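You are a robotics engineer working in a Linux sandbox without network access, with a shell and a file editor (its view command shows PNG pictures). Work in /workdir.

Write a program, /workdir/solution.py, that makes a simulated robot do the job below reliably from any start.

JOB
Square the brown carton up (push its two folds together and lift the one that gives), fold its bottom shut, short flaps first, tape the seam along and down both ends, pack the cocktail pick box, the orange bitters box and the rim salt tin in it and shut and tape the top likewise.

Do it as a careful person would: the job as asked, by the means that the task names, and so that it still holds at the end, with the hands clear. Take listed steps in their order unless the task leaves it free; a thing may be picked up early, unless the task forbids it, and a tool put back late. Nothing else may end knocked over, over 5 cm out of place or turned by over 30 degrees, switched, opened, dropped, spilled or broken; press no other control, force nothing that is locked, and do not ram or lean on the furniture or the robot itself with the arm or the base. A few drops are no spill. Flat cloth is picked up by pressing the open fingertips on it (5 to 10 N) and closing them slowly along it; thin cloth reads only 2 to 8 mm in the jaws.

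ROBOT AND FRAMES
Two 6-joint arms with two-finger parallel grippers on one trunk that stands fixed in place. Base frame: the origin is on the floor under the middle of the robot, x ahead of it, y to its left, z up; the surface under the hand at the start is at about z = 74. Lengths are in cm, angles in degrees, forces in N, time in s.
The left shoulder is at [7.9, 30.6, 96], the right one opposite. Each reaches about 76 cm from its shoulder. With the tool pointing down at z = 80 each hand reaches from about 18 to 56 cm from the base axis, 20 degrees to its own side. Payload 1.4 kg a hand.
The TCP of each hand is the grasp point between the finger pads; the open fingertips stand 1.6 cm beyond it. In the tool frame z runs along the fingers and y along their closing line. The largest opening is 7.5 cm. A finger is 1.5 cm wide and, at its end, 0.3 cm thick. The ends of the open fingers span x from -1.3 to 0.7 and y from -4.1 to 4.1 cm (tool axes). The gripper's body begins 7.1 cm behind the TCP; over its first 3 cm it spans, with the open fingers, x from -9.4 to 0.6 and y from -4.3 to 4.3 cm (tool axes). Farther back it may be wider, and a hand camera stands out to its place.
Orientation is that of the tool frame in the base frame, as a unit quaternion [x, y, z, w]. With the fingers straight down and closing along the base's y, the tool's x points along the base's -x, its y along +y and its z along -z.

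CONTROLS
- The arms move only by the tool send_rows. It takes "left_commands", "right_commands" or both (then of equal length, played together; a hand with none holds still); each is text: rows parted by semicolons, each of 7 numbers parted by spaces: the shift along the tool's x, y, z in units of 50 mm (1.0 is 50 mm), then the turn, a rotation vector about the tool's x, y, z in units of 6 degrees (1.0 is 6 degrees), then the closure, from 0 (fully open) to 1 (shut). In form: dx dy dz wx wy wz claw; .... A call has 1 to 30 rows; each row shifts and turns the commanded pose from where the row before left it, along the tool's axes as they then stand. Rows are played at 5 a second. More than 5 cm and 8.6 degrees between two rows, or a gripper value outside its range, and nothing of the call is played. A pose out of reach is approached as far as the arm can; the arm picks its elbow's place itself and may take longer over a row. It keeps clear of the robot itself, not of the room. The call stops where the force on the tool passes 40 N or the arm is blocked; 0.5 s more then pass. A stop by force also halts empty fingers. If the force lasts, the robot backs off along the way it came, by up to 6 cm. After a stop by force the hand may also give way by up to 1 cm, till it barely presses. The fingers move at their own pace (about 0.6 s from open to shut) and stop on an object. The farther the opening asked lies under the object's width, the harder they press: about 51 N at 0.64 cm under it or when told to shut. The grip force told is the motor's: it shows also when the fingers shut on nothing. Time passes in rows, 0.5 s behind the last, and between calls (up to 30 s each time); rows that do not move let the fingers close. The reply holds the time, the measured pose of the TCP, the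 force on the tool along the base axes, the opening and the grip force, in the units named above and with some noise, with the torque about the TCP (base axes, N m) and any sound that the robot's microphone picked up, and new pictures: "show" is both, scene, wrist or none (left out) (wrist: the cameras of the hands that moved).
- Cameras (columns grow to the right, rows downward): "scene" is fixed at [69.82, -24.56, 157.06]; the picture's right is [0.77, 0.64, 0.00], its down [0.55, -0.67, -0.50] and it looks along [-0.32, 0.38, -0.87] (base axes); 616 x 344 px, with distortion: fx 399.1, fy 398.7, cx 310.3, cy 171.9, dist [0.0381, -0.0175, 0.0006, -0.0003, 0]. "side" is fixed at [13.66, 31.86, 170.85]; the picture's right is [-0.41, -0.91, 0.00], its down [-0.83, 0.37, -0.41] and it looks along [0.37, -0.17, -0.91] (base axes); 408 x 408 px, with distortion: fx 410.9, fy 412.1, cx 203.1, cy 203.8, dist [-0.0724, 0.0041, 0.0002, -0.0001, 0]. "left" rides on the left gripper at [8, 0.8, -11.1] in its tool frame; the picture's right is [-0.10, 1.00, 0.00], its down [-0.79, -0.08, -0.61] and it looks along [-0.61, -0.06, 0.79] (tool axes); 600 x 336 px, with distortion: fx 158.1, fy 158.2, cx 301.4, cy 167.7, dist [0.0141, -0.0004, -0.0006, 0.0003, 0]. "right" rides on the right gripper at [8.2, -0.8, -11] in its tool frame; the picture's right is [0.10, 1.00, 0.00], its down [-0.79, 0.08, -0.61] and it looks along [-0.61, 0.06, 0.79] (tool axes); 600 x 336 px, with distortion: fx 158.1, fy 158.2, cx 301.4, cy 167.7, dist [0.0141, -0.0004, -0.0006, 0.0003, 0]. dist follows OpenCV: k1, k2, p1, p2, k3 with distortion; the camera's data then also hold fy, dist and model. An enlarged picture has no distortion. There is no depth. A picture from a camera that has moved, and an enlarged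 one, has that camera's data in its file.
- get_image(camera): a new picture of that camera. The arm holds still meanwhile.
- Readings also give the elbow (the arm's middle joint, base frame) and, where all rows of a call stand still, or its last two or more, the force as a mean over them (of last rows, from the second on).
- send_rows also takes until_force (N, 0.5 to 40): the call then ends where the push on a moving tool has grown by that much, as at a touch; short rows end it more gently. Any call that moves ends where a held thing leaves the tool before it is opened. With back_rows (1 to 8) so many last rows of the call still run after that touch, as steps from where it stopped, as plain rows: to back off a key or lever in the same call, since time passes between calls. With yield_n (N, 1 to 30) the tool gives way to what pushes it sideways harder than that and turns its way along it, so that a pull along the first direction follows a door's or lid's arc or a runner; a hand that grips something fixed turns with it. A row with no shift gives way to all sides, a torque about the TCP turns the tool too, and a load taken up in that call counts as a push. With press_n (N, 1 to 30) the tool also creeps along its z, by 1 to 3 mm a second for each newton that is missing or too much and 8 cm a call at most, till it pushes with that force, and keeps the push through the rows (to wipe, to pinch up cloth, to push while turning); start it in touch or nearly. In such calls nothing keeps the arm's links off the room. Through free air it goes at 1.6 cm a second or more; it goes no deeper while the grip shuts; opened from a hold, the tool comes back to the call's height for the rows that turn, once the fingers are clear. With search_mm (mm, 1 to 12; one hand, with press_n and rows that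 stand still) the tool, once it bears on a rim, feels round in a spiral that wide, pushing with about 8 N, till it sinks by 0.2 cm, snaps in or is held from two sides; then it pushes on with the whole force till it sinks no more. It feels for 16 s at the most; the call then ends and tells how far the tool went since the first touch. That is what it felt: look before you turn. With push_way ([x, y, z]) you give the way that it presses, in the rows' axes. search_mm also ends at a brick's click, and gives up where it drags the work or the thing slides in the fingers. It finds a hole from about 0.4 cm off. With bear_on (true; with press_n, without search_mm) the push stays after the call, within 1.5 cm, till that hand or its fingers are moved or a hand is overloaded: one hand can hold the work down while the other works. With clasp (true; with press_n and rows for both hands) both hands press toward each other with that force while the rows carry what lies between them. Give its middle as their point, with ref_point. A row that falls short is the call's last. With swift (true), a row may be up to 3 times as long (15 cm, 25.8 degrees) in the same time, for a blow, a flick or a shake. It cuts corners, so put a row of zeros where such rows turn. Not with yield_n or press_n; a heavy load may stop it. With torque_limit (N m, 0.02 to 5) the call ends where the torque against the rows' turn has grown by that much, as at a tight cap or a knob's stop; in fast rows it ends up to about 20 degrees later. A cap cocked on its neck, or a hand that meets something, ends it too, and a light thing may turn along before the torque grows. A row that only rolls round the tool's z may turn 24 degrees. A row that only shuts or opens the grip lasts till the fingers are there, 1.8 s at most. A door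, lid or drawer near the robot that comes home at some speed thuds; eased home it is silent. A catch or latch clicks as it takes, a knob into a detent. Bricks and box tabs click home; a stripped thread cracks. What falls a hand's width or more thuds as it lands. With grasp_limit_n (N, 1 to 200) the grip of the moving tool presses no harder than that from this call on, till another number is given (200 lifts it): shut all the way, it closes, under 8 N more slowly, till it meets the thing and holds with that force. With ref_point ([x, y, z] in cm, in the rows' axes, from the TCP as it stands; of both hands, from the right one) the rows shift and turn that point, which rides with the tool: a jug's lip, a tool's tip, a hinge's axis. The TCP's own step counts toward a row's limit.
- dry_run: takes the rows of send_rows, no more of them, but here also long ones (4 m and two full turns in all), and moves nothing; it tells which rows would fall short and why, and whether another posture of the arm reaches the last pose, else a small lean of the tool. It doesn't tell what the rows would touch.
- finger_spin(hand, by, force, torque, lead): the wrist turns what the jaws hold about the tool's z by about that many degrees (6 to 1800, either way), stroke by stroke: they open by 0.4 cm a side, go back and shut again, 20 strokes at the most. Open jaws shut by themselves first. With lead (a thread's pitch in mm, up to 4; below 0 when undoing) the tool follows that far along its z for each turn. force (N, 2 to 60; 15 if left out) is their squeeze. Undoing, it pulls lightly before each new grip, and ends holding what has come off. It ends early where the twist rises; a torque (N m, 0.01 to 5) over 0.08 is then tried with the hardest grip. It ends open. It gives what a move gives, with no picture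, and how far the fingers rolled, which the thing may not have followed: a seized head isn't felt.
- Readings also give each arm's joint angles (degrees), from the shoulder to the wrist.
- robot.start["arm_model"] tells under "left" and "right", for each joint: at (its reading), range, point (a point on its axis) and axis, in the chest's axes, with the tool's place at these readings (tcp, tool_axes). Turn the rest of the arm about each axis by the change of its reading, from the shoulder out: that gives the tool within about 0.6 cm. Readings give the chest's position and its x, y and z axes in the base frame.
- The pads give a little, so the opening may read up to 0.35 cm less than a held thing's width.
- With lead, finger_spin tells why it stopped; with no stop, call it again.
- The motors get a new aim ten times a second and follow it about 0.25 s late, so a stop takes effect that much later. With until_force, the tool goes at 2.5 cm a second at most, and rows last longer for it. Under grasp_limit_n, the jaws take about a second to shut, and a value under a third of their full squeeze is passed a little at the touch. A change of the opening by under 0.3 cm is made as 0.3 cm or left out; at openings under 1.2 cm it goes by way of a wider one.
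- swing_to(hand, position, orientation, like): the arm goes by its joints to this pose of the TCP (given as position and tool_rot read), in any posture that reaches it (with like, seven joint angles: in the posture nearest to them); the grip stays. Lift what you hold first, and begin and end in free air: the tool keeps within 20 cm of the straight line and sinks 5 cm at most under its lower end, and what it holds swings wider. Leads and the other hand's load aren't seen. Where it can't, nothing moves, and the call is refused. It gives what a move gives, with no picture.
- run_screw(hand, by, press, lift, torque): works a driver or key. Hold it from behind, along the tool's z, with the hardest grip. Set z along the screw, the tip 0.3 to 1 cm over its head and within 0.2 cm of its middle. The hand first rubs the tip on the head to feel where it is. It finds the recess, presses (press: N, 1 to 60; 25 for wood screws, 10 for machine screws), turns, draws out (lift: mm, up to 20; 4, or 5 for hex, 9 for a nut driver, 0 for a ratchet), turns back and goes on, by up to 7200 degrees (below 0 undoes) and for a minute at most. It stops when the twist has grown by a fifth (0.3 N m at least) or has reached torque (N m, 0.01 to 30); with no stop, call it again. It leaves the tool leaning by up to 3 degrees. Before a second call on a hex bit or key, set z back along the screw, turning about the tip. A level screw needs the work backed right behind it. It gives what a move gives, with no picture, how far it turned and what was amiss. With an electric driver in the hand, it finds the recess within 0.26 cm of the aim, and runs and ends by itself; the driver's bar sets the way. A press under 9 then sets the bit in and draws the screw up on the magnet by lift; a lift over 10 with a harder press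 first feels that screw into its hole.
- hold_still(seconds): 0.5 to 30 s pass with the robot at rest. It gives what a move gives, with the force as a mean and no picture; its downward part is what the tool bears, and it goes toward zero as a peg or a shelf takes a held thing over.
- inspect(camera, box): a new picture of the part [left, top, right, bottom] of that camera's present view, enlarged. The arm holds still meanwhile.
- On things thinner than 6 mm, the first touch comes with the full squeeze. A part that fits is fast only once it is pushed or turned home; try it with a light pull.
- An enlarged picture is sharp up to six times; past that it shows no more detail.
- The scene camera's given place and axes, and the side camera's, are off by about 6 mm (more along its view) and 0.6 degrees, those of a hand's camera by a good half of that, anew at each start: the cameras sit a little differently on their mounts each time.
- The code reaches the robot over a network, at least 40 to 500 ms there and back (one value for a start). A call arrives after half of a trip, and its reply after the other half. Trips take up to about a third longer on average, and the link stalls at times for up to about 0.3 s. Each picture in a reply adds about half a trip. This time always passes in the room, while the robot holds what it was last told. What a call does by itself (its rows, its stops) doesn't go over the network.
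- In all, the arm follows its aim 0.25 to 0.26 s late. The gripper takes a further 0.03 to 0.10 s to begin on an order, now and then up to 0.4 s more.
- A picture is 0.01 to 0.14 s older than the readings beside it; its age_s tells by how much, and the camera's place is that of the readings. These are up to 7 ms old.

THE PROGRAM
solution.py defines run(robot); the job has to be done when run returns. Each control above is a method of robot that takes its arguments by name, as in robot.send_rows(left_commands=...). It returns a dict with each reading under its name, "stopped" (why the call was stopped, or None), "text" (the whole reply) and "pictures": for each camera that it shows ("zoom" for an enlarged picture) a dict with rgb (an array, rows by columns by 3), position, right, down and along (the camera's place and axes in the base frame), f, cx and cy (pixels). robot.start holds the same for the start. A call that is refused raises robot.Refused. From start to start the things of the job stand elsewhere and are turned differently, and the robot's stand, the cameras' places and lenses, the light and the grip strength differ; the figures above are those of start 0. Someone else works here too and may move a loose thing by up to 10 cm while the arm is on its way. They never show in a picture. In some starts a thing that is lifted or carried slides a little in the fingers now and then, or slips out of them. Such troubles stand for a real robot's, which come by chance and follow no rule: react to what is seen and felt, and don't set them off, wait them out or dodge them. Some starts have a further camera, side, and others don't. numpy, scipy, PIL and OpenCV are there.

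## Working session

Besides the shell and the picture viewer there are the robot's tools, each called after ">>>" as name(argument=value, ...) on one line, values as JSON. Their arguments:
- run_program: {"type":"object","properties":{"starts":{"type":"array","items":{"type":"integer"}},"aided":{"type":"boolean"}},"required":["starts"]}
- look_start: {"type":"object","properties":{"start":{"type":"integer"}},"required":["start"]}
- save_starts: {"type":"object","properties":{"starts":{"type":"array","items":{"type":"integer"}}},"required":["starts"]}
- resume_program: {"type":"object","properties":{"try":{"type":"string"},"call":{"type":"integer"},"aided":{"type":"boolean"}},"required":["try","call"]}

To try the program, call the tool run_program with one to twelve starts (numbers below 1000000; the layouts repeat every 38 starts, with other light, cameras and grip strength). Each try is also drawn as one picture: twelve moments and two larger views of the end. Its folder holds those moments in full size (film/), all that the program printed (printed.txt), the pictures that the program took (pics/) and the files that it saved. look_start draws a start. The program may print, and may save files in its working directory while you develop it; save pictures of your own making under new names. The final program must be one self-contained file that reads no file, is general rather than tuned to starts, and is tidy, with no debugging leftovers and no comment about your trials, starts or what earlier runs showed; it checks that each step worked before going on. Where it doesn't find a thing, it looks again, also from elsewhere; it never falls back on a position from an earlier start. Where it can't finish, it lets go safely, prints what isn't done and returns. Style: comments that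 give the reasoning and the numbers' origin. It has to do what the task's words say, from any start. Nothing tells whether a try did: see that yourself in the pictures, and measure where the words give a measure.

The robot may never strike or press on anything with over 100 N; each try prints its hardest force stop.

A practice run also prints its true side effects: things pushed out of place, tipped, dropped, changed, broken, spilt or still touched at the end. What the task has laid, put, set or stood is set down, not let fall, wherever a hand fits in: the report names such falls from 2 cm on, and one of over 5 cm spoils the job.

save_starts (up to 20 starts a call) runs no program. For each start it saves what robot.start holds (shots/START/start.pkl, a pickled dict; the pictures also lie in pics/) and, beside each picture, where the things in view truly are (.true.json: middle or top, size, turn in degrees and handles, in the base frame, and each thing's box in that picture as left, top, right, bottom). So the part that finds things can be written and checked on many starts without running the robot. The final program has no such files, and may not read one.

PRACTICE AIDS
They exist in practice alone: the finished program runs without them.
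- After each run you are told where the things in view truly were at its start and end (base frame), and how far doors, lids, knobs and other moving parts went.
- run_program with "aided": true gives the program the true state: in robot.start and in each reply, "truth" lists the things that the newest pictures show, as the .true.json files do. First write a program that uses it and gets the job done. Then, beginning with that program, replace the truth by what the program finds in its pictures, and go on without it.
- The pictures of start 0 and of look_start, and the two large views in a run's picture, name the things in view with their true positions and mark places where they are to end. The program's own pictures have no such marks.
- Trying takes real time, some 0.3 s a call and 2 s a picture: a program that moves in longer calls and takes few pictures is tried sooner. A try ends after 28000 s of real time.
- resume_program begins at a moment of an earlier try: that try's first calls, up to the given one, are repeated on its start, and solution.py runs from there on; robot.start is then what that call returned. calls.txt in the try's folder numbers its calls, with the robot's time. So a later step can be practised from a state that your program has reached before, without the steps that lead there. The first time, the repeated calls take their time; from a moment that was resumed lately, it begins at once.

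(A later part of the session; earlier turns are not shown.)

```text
truly, at the end (base frame, cm): brown carton middle [47.8, 10.8, 79.2], turned -35.0 degrees; brown carton left top flap middle [38.1, 8.4, 83.9], turned to 90.0 degrees (shut 90.0, open 0.0); brown carton left wall middle [34.9, 10.5, 79.2], turned to 87.6 degrees (shut 90.0, open 0.0); brown carton front top flap middle [45.7, 7.7, 84.3], turned to 90.3 degrees (shut 90.0, open 0.0); brown carton back top flap middle [41.7, 1.0, 84.3], turned to 90.2 degrees (shut 90.0, open 0.0); brown carton back wall middle [39.5, -2.1, 79.2], turned to 92.4 degrees (shut 90.0, open 0.0); red tape gun middle [38.1, -26.5, 77.8], turned 11.0 degrees; brown carton right top flap middle [49.2, 0.3, 83.9], turned to 90.1 degrees (shut 90.0, open 0.0); tape gun board middle [38.5, -27.0, 74.4], turned -80.0 degrees; brown carton front bottom flap middle [45.7, 7.7, 74.2], turned to 90.0 degrees (shut 90.0, open 0.0); brown carton right wall middle [52.4, -1.8, 79.2], turned to 87.6 degrees (shut 90.0, open 0.0); gift board middle [44.8, 38.2, 74.4], turned -115.0 degrees
truly, parts that move: brown carton back bottom flap turns from 90 (shut) to 0 (open) degrees: 0 at the start, 0 to 90.4 on the way, 90 at the end; brown carton back wall turns from 90 (shut) to 0 (open) degrees: 178 at the start, 45 to 178 on the way, 92.4 at the end; brown carton front bottom flap turns from 90 (shut) to 0 (open) degrees: 0.1 at the start, -0.9 to 90.4 on the way, 90 at the end; brown carton left bottom flap turns from 90 (shut) to 0 (open) degrees: 0 at the start, 0 to 151.4 on the way, 89.7 at the end; brown carton left wall turns from 90 (shut) to 0 (open) degrees: 2 at the start, 2 to 135 on the way, 87.6 at the end; brown carton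 back top flap turns from 90 (shut) to 0 (open) degrees: 0 at the start, -4.5 to 90.3 on the way, 90.2 at the end; brown carton front top flap turns from 90 (shut) to 0 (open) degrees: 0.1 at the start, -2.8 to 90.6 on the way, 90.3 at the end; brown carton left top flap turns from 90 (shut) to 0 (open) degrees: 0 at the start, 0 to 122.6 on the way, 90 at the end

start 158: the program ran to its end; ended at 1021 s after 458 calls; force stops 0; side effects: none; picture: runs/087_start158/film.png
truly, at the start (base frame, cm): brown carton middle [32.6, 0.3, 74.2], turned -90.0 degrees; cocktail pick box middle [31.0, 28.9, 76.0], turned 42.0 degrees; brown carton inside top [28.1, 0.4, 81.8], turned -90.0 degrees; orange bitters box middle [25.0, 35.6, 76.9], turned 42.0 degrees; rim salt tin middle [37.3, 22.0, 76.8], turned 42.0 degrees; brown carton front bottom flap middle [23.7, 0.4, 74.2], turned to 0.0 degrees (shut 90.0, open 0.0); brown carton left bottom flap middle [24.1, 3.4, 74.8], turned to 0.0 degrees (shut 90.0, open 0.0); brown carton left wall middle [32.6, 3.3, 74.8], turned to 2.0 degrees (shut 90.0, open 0.0); brown carton back bottom flap middle [23.6, -14.6, 75.1], turned to 0.0 degrees (shut 90.0, open 0.0); brown carton back wall middle [32.4, -14.7, 75.1], turned to 178.0 degrees (shut 90.0, open 0.0); gift board middle [31.4, 28.5, 74.4], turned 42.0 degrees; brown carton right bottom flap middle [23.9, -17.6, 74.4], turned to -0.0 degrees (shut 90.0, open 0.0); brown carton right wall middle [32.4, -17.7, 74.4], turned to 2.0 degrees (shut 90.0, open 0.0); brown carton left top flap middle [41.1, 3.3, 74.8], turned to 0.0 degrees (shut 90.0, open 0.0); brown carton front top flap middle [41.4, 0.3, 74.2], turned to 0.0 degrees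 (shut 90.0, open 0.0); brown carton back top flap middle [41.3, -14.7, 75.1], turned to 0.0 degrees (shut 90.0, open 0.0)
truly, at the end (base frame, cm): brown carton middle [37.3, 10.6, 79.2], turned 27.0 degrees; cocktail pick box middle [31.6, 29.3, 76.0], turned 43.0 degrees; brown carton inside top [40.8, 3.7, 74.8], turned 27.0 degrees; orange bitters box middle [25.0, 35.6, 76.9], turned 42.0 degrees; rim salt tin middle [37.3, 22.0, 76.8], turned 42.0 degrees; brown carton front top flap middle [37.3, 10.5, 88.1], turned to 0.8 degrees (shut 90.0, open 0.0); brown carton left top flap middle [31.5, -1.0, 87.7], turned to -0.0 degrees (shut 90.0, open 0.0); brown carton back top flap middle [44.8, -2.8, 88.1], turned to 1.2 degrees (shut 90.0, open 0.0); brown carton left wall middle [31.5, -1.0, 79.2], turned to 87.6 degrees (shut 90.0, open 0.0); brown carton right top flap middle [50.6, 8.7, 87.7], turned to -0.0 degrees (shut 90.0, open 0.0); gift board middle [31.4, 28.5, 74.4], turned 42.0 degrees; brown carton back wall middle [44.8, -2.9, 79.2], turned to 92.4 degrees (shut 90.0, open 0.0); brown carton front bottom flap middle [39.0, 7.2, 74.2], turned to 90.2 degrees (shut 90.0, open 0.0); brown carton left bottom flap middle [34.9, 0.9, 74.6], turned to 90.0 degrees (shut 90.0, open 0.0); brown carton right wall middle [50.6, 8.7, 79.2], turned to 87.6 degrees (shut 90.0, open 0.0); brown carton back bottom flap middle [43.1, 0.5, 74.2], turned to 90.3 degrees (shut 90.0, open 0.0)
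truly, parts that move: brown carton front bottom flap turns from 90 (shut) to 0 (open) degrees: 0 at the start, 0 to 90.4 on the way, 90.2 at the end; brown carton left bottom flap turns from 90 (shut) to 0 (open) degrees: 0 at the start, 0 to 153 on the way, 90 at the end; brown carton left wall turns from 90 (shut) to 0 (open) degrees: 2 at the start, 2 to 135 on the way, 87.6 at the end; brown carton back bottom flap turns from 90 (shut) to 0 (open) degrees: 0 at the start, 0 to 90.4 on the way, 90.3 at the end; brown carton back wall turns from 90 (shut) to 0 (open) degrees: 178 at the start, 45 to 178 on the way, 92.4 at the end; brown carton right bottom flap turns from 90 (shut) to 0 (open) degrees: -0 at the start, -0 to 153.6 on the way, 90 at the end; brown carton right wall turns from 90 (shut) to 0 (open) degrees: 2 at the start, 2 to 135 on the way, 87.6 at the end; brown carton left top flap turns from 90 (shut) to 0 (open) degrees: 0 at the start, 0 to 0 on the way, -0 at the end

start 159: the program ran to its end; ended at 1641 s after 699 calls; force stops 0; side effects: none; picture: runs/087_start159/film.png
truly, at the start (base frame, cm): brown carton middle [41.3, 7.4, 74.2], turned -50.0 degrees; cocktail pick box middle [38.1, 35.5, 76.0], turned 94.0 degrees; brown carton inside top [37.8, 4.5, 81.8], turned -50.0 degrees; orange bitters box middle [29.1, 35.0, 76.9], turned 94.0 degrees; rim salt tin middle [47.4, 36.1, 76.8], turned 94.0 degrees; brown carton left bottom flap middle [32.8, 4.2, 74.8], turned to 0.0 degrees (shut 90.0, open 0.0); gift board middle [38.6, 35.6, 74.4], turned 94.0 degrees; brown carton front bottom flap middle [34.5, 1.7, 74.2], turned to 0.0 degrees (shut 90.0, open 0.0); brown carton left wall middle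 [39.3, 9.7, 74.8], turned to 2.0 degrees (shut 90.0, open 0.0); brown carton back bottom flap middle [44.1, -9.8, 75.1], turned to 0.0 degrees (shut 90.0, open 0.0); brown carton left top flap middle [45.9, 15.1, 74.8], turned to 0.0 degrees (shut 90.0, open 0.0); brown carton right bottom flap middle [46.3, -11.9, 74.4], turned to -0.0 degrees (shut 90.0, open 0.0); brown carton back wall middle [50.9, -4.1, 75.1], turned to 178.0 degrees (shut 90.0, open 0.0); brown carton front top flap middle [48.1, 13.1, 74.2], turned to 0.0 degrees (shut 90.0, open 0.0); brown carton right wall middle [52.8, -6.5, 74.4], turned to 2.0 degrees (shut 90.0, open 0.0); brown carton back top flap middle [57.7, 1.5, 75.1], turned to 0.0 degrees (shut 90.0, open 0.0)
truly, at the end (base frame, cm): brown carton middle [46.2, 12.9, 79.2], turned -23.0 degrees; brown carton left top flap middle [37.2, 8.6, 83.9], turned to 90.0 degrees (shut 90.0, open 0.0); brown carton left wall middle [33.6, 10.0, 79.2], turned to 87.6 degrees (shut 90.0, open 0.0); brown carton front top flap middle [44.7, 9.4, 84.3], turned to 90.4 degrees (shut 90.0, open 0.0); brown carton back top flap middle [42.2, 2.1, 84.3], turned to 90.2 degrees (shut 90.0, open 0.0); brown carton back wall middle [40.7, -1.4, 79.2], turned to 92.4 degrees (shut 90.0, open 0.0); brown carton right top flap middle [49.7, 2.9, 83.9], turned to 90.4 degrees (shut 90.0, open 0.0); gift board middle [38.6, 35.6, 74.4], turned 94.0 degrees; brown carton right wall middle [53.3, 1.5, 79.2], turned to 87.6 degrees (shut 90.0, open 0.0); red tape gun middle [43.5, -33.9, 77.8], turned 3.0 degrees; tape gun board middle [43.9, -33.9, 74.4], turned -88.0 degrees
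truly, parts that move: brown carton left bottom flap turns from 90 (shut) to 0 (open) degrees: 0 at the start, 0 to 155.6 on the way, 89.7 at the end; brown carton front bottom flap turns from 90 (shut) to 0 (open) degrees: 0 at the start, -33.9 to 90.4 on the way, 90 at the end; brown carton left wall turns from 90 (shut) to 0 (open) degrees: 2 at the start, 2 to 135 on the way, 87.6 at the end; brown carton back bottom flap turns from 90 (shut) to 0 (open) degrees: 0 at the start, 0 to 90.4 on the way, 90 at the end; brown carton left top flap turns from 90 (shut) to 0 (open) degrees: 0 at the start, 0 to 120.6 on the way, 90 at the end; brown carton right bottom flap turns from 90 (shut) to 0 (open) degrees: -0 at the start, -0 to 153 on the way, 89.7 at the end; brown carton back wall turns from 90 (shut) to 0 (open) degrees: 178 at the start, 45 to 178 on the way, 92.4 at the end; brown carton front top flap turns from 90 (shut) to 0 (open) degrees: 0 at the start, -1.7 to 90.5 on the way, 90.4 at the end

start 160: the program ran to its end; ended at 1450 s after 709 calls; force stops 1, the hardest at 41 N; side effects: tape gun is still touched; picture: runs/087_start160/film.png
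truly, at the start (base frame, cm): brown carton middle [42.3, 2.7, 74.2], turned -69.0 degrees; cocktail pick box middle [49.1, 42.5, 76.0], turned 60.0 degrees; brown carton inside top [38.2, 1.1, 81.8], turned -69.0 degrees; orange bitters box middle [41.2, 47.0, 76.9], turned 60.0 degrees; rim salt tin middle [57.1, 37.9, 76.8], turned 60.0 degrees; brown carton left bottom flap middle [33.3, 2.5, 74.8], turned to 0.0 degrees (shut 90.0, open 0.0); brown carton front bottom flap middle [34.0, -0.4, 74.2], turned to 0.0 degrees (shut 90.0, open 0.0); brown carton left wall middle [41.3, 5.5, 74.8], turned to 2.0 degrees (shut 90.0, open 0.0); brown carton back bottom flap middle [39.3, -14.5, 75.1], turned to 0.0 degrees (shut 90.0, open 0.0); brown carton back wall middle [47.6, -11.4, 75.1], turned to 178.0 degrees (shut 90.0, open 0.0); brown carton left top flap middle [49.2, 8.5, 74.8], turned to 0.0 degrees (shut 90.0, open 0.0); brown carton front top flap middle [50.7, 5.8, 74.2], turned to 0.0 degrees (shut 90.0, open 0.0); brown carton back top flap middle [55.9, -8.2, 75.1], turned to 0.0 degrees (shut 90.0, open 0.0); gift board middle [49.5, 42.3, 74.4], turned 60.0 degrees; red tape gun middle [40.8, -34.2, 77.8], turned 4.0 degrees; tape gun board middle [41.3, -34.5, 74.4], turned -86.0 degrees
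truly, at the end (base frame, cm): brown carton middle [46.0, 2.7, 79.2], turned -39.0 degrees; red tape gun middle [28.5, -11.3, 105.9], turned 38.0 degrees; brown carton back top flap middle [39.2, -6.7, 84.3], turned to 90.2 degrees (shut 90.0, open 0.0); brown carton left top flap middle [36.1, 1.0, 83.9], turned to 90.0 degrees (shut 90.0, open 0.0); brown carton back wall middle [36.8, -9.6, 79.2], turned to 92.4 degrees (shut 90.0, open 0.0); brown carton left wall middle [33.1, 3.2, 79.2], turned to 87.6 degrees (shut 90.0, open 0.0); brown carton right top flap middle [46.6, -7.9, 83.9], turned to 90.0 degrees (shut 90.0, open 0.0); brown carton front top flap middle [43.6, -0.3, 84.3], turned to 90.3 degrees (shut 90.0, open 0.0); brown carton right wall middle [49.7, -10.2, 79.2], turned to 87.6 degrees (shut 90.0, open 0.0); tape gun board middle [41.3, -34.5, 74.4], turned -86.0 degrees
truly, parts that move: brown carton left bottom flap turns from 90 (shut) to 0 (open) degrees: 0 at the start, 0 to 151.9 on the way, 89.7 at the end; brown carton front bottom flap turns from 90 (shut) to 0 (open) degrees: 0 at the start, -11 to 90.4 on the way, 90 at the end; brown carton left wall turns from 90 (shut) to 0 (open) degrees: 2 at the start, 2 to 135 on the way, 87.6 at the end; brown carton back bottom flap turns from 90 (shut) to 0 (open) degrees: 0 at the start, 0 to 90.4 on the way, 90 at the end; brown carton back wall turns from 90 (shut) to 0 (open) degrees: 178 at the start, 45 to 178 on the way, 92.4 at the end; brown carton left top flap turns from 90 (shut) to 0 (open) degrees: 0 at the start, 0 to 126 on the way, 90 at the end; brown carton front top flap turns from 90 (shut) to 0 (open) degrees: 0 at the start, -1.3 to 90.3 on the way, 90.3 at the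 end; brown carton back top flap turns from 90 (shut) to 0 (open) degrees: 0 at the start, -1.9 to 90.3 on the way, 90.2 at the end

start 162: the program ran to its end; ended at 989 s after 445 calls; force stops 0; side effects: none; picture: runs/087_start162/film.png
truly, at the start (base frame, cm): brown carton middle [36.7, 6.2, 74.2], turned -87.0 degrees; cocktail pick box middle [44.0, 32.0, 76.0], turned 76.0 degrees; brown carton inside top [32.3, 6.0, 81.8], turned -87.0 degrees; orange bitters box middle [35.3, 34.3, 76.9], turned 76.0 degrees; rim salt tin middle [53.0, 29.7, 76.8], turned 76.0 degrees; brown carton back bottom flap middle [28.6, -9.2, 75.1], turned to 0.0 degrees (shut 90.0, open 0.0); brown carton front bottom flap middle [27.8, 5.8, 74.2], turned to 0.0 degrees (shut 90.0, open 0.0); brown carton back wall middle [37.5, -8.7, 75.1], turned to 178.0 degrees (shut 90.0, open 0.0); brown carton left bottom flap middle [28.1, 8.8, 74.8], turned to 0.0 degrees (shut 90.0, open 0.0); brown carton left wall middle [36.6, 9.2, 74.8], turned to 2.0 degrees (shut 90.0, open 0.0); gift board middle [44.5, 31.9, 74.4], turned 76.0 degrees; brown carton back top flap middle [46.4, -8.3, 75.1], turned to 0.0 degrees (shut 90.0, open 0.0); brown carton front top flap middle [45.6, 6.7, 74.2], turned to 0.0 degrees (shut 90.0, open 0.0); brown carton left top flap middle [45.0, 9.7, 74.8], turned to 0.0 degrees (shut 90.0, open 0.0); red tape gun middle [42.2, -27.9, 77.8], turned -1.0 degrees; tape gun board middle [42.6, -28.3, 74.4], turned -91.0 degrees
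truly, at the end (base frame, cm): brown carton middle [39.2, 12.0, 79.2], turned 26.0 degrees; cocktail pick box middle [41.5, 33.9, 76.0], turned 76.0 degrees; brown carton inside top [42.6, 5.1, 74.8], turned 26.0 degrees; orange bitters box middle [35.3, 34.3, 76.9], turned 76.0 degrees; rim salt tin middle [53.0, 29.7, 76.8], turned 76.0 degrees; brown carton front top flap middle [39.3, 11.9, 88.1], turned to 1.3 degrees (shut 90.0, open 0.0); brown carton left top flap middle [33.3, 0.5, 87.7], turned to -0.0 degrees (shut 90.0, open 0.0); brown carton left wall middle [33.3, 0.5, 79.2], turned to 87.7 degrees (shut 90.0, open 0.0); brown carton back top flap middle [46.5, -1.5, 88.1], turned to 0.0 degrees (shut 90.0, open 0.0); brown carton right top flap middle [52.5, 10.0, 87.7], turned to 0.0 degrees (shut 90.0, open 0.0); brown carton front bottom flap middle [40.9, 8.6, 74.2], turned to 90.2 degrees (shut 90.0, open 0.0); brown carton left bottom flap middle [36.6, 2.3, 74.6], turned to 90.0 degrees (shut 90.0, open 0.0); red tape gun middle [42.3, -27.7, 77.8], turned 60.0 degrees; brown carton back wall middle [46.5, -1.5, 79.2], turned to 92.3 degrees (shut 90.0, open 0.0); brown carton right wall middle [52.5, 9.9, 79.2], turned to 87.7 degrees (shut 90.0, open 0.0); gift board middle [44.5, 31.9, 74.4], turned 76.0 degrees
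truly, parts that move: brown carton back bottom flap turns from 90 (shut) to 0 (open) degrees: 0 at the start, 0 to 90.4 on the way, 90.3 at the end; brown carton front bottom flap turns from 90 (shut) to 0 (open) degrees: 0 at the start, 0 to 90.5 on the way, 90.2 at the end; brown carton back wall turns from 90 (shut) to 0 (open) degrees: 178 at the start, 45 to 178 on the way, 92.3 at the end; brown carton left bottom flap turns from 90 (shut) to 0 (open) degrees: 0 at the start, 0 to 154.3 on the way, 90 at the end; brown carton left wall turns from 90 (shut) to 0 (open) degrees: 2 at the start, 2 to 135 on the way, 87.7 at the end; brown carton back top flap turns from 90 (shut) to 0 (open) degrees: 0 at the start, -4.5 to 3.3 on the way, 0 at the end; brown carton front top flap turns from 90 (shut) to 0 (open) degrees: 0 at the start, -0.4 to 3.5 on the way, 1.3 at the end; brown carton left top flap turns from 90 (shut) to 0 (open) degrees: 0 at the start, 0 to 0 on the way, -0 at the end

start 163: the program ran to its end; ended at 1541 s after 648 calls; force stops 0; side effects: none; picture: runs/087_start163/film.png
truly, at the start (base frame, cm): brown carton middle [34.8, 1.3, 74.2], turned -76.0 degrees; cocktail pick box middle [33.8, 33.5, 76.0], turned 176.0 degrees; brown carton inside top [30.5, 0.2, 81.8], turned -76.0 degrees; orange bitters box middle [33.1, 24.6, 76.9], turned 176.0 degrees; rim salt tin middle [34.4, 42.8, 76.8], turned 176.0 degrees; brown carton left bottom flap middle [25.8, 2.2, 74.8], turned to 0.0 degrees (shut 90.0, open 0.0); brown carton front bottom flap middle [26.2, -0.9, 74.2], turned to 0.0 degrees (shut 90.0, open 0.0); brown carton left wall middle [34.1, 4.2, 74.8], turned to 2.0 degrees (shut 90.0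, open 0.0); gift board middle [33.8, 34.0, 74.4], turned 176.0 degrees; brown carton left top flap middle [42.3, 6.3, 74.8], turned to 0.0 degrees (shut 90.0, open 0.0); brown carton back bottom flap middle [29.8, -15.4, 75.1], turned to 0.0 degrees (shut 90.0, open 0.0); brown carton front top flap middle [43.4, 3.5, 74.2], turned to 0.0 degrees (shut 90.0, open 0.0); brown carton back wall middle [38.4, -13.2, 75.1], turned to 178.0 degrees (shut 90.0, open 0.0); brown carton right bottom flap middle [30.9, -18.2, 74.4], turned to -0.0 degrees (shut 90.0, open 0.0); brown carton right wall middle [39.2, -16.2, 74.4], turned to 2.0 degrees (shut 90.0, open 0.0); brown carton back top flap middle [47.1, -11.1, 75.1], turned to 0.0 degrees (shut 90.0, open 0.0)
truly, at the end (base frame, cm): brown carton middle [45.6, 4.4, 79.2], turned -46.0 degrees; brown carton left top flap middle [35.6, 3.9, 83.9], turned to 90.0 degrees (shut 90.0, open 0.0); brown carton back top flap middle [37.7, -4.0, 84.3], turned to 90.2 degrees (shut 90.0, open 0.0); brown carton left wall middle [32.8, 6.5, 79.2], turned to 87.5 degrees (shut 90.0, open 0.0); brown carton back wall middle [35.0, -6.7, 79.2], turned to 92.5 degrees (shut 90.0, open 0.0); brown carton right top flap middle [44.9, -6.2, 83.9], turned to 90.0 degrees (shut 90.0, open 0.0); brown carton front top flap middle [42.8, 1.8, 84.3], turned to 90.3 degrees (shut 90.0, open 0.0); brown carton right wall middle [47.7, -8.8, 79.2], turned to 87.5 degrees (shut 90.0, open 0.0); gift board middle [33.8, 34.0, 74.4], turned 176.0 degrees; red tape gun middle [39.0, -41.3, 77.8], turned 18.0 degrees; tape gun board middle [39.5, -41.4, 74.4], turned -72.0 degrees
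truly, parts that move: brown carton left bottom flap turns from 90 (shut) to 0 (open) degrees: 0 at the start, 0 to 155.2 on the way, 89.7 at the end; brown carton front bottom flap turns from 90 (shut) to 0 (open) degrees: 0 at the start, -32.9 to 90.4 on the way, 90 at the end; brown carton left wall turns from 90 (shut) to 0 (open) degrees: 2 at the start, 2 to 135 on the way, 87.5 at the end; brown carton left top flap turns from 90 (shut) to 0 (open) degrees: 0 at the start, 0 to 119 on the way, 90 at the end; brown carton back bottom flap turns from 90 (shut) to 0 (open) degrees: 0 at the start, -5.8 to 90.4 on the way, 90 at the end; brown carton front top flap turns from 90 (shut) to 0 (open) degrees: 0 at the start, -1 to 90.3 on the way, 90.3 at the end; brown carton back wall turns from 90 (shut) to 0 (open) degrees: 178 at the start, 45 to 178 on the way, 92.5 at the end; brown carton right bottom flap turns from 90 (shut) to 0 (open) degrees: -0 at the start, -0 to 154.3 on the way, 89.7 at the end
```

```bash
cd /workdir/dev && ./S 087 170 7 2>&1 | head -150
```

```text
087_start126: s0@0 s1@63 s2@115 s3@262  637s cpu 30
282 position -1 0.20 False
301 position -1 0.20 False
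301 position -1 0.20 False
301 MISHAP Trouble('there is no room for taping') lay_out:2391 < tape_seam:2397
308 position -1 0.20 False
308 position -1 0.20 False
308 position -1 0.20 False
087_start139: s0@0 s1@62 s2@96 s3@253 s4@324 s5@369 s6@410 s7@435 s8@479 s9@592 s10@660  1798s cpu 117
678 DONE 1824s
087_start142: s0@0 s1@77 s2@151 s3@321 s4@410 s5@440 s6@499 s7@542 s8@586 s9@701 s10@840  2353s cpu 229
858 DONE 2380s
087_start152: s0@0 s1@65 s2@97 s3@218 s4@309 s5@356 s6@396 s7@421 s8@446 s9@545 s10@615  1683s cpu 109
633 DONE 1712s
087_start153: s0@0 s1@65 s2@97 s3@233 s4@318 s5@363 s6@406 s7@430 s8@455 s9@571 s10@635  1929s cpu 116
653 DONE 1959s
087_start156: s0@0 s1@66 s2@98 s3@232 s4@323 s5@353 s6@430 s7@453 s8@479 s9@593  1470s cpu 108
652 MISHAP Blocked("row 1 (row 1: the arm can't take that pose from this posture; short by 0.0 cm and 3.0 degrees)") drive:807 < move:788 < grip:1018 < let_go:2122 < set_
660 FAIL within_reach:2189 < lay_out:2388 < tape_seam:2397 < persist:2529 < job:2641 < main:2649 KeyError('tape gun')
087_start157: s0@0 s1@123 s2@173 s3@308 s4@393 s5@437 s6@480 s7@504 s8@529 s9@629 s10@693  1962s cpu 242
56 MISHAP Blocked("row 3 (row 3: the arm can't take that pose from this posture; short by 0.2 cm and 4.0 degrees)") drive:807 < move:788 < go:1012 < tour:1133 < survey:13
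711 DONE 1987s
087_start158: s0@0 s1@119 s2@151 s3@288 s4@378 s5@407  1006s cpu 63
54 MISHAP Trouble('the left arm finds no free way') go:1011 < tour:1131 < survey:1317
434 MISHAP Blocked('stopped in row 8 (left hand): the held thing left the tool; the commanded pose is now the measured one') drive:807 < move:788 < take:2105 < lower_in:2
446 position -1 0.20 False
446 MISHAP Trouble('the cocktail pick box lies too close to the carton') within_reach:2194 < lower_in:2477 < put_in:2501
450 position -1 0.20 False
450 MISHAP Trouble('the cocktail pick box lies too close to the carton') within_reach:2194 < lower_in:2477 < put_in:2501
454 position -1 0.20 False
087_start159: s0@0 s1@66 s2@101 s3@286 s4@374 s5@418 s6@461 s7@484 s8@510 s9@609 s10@676  1931s cpu 134
694 DONE 1960s
087_start160: s0@0 s1@65 s2@98 s3@270 s4@380 s5@409 s6@452 s7@477 s8@502 s9@618 s10@690  1861s cpu 123
280 MISHAP Blocked('stopped in row 8 (right hand): the held thing left the tool; the commanded pose is now the measured one') drive:807 < move:788 < take:2105 < transfer:
702 MISHAP Blocked('stopped in row 2 (right hand): the force on the tool passed its limit at 41 N (the readings are from after the stop); the commanded pose is now the me
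709 FAIL put_gun_back:2411 < persist:2529 < job:2641 < main:2649 KeyError('tape gun')
087_start162: s0@0 s1@65 s2@137 s3@271 s4@357 s5@402  1003s cpu 45
425 MISHAP Trouble('the hands cannot get at the cocktail pick box') reach_for:2079 < lower_in:2478 < put_in:2501
431 position -1 0.20 False
431 MISHAP Trouble('the cocktail pick box lies too close to the carton') within_reach:2194 < lower_in:2477 < put_in:2501
437 position -1 0.20 False
437 MISHAP Trouble('the cocktail pick box lies too close to the carton') within_reach:2194 < lower_in:2477 < put_in:2501
441 position -1 0.20 False
441 MISHAP Trouble('the cocktail pick box lies too close to the carton') within_reach:2194 < lower_in:2477 < put_in:2501
087_start163: s0@0 s1@63 s2@95 s3@238 s4@323 s5@352 s6@395 s7@418 s8@443 s9@558 s10@624  1993s cpu 189
642 DONE 2018s
```

```bash
cd /workdir; wc -l src/*.py
```

```text
   130 src/a_geometry.py
   124 src/b_arms.py
   159 src/c_things.py
   224 src/d_seeing.py
    76 src/e_paths.py
   127 src/f_rig.py
   262 src/g_bench.py
   226 src/h_survey.py
   320 src/i_carton.py
   188 src/j_square.py
   165 src/k_fold.py
   200 src/l_handle.py
   212 src/m_tape.py
    91 src/n_pack.py
    42 src/z_job.py
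  2546 total
```

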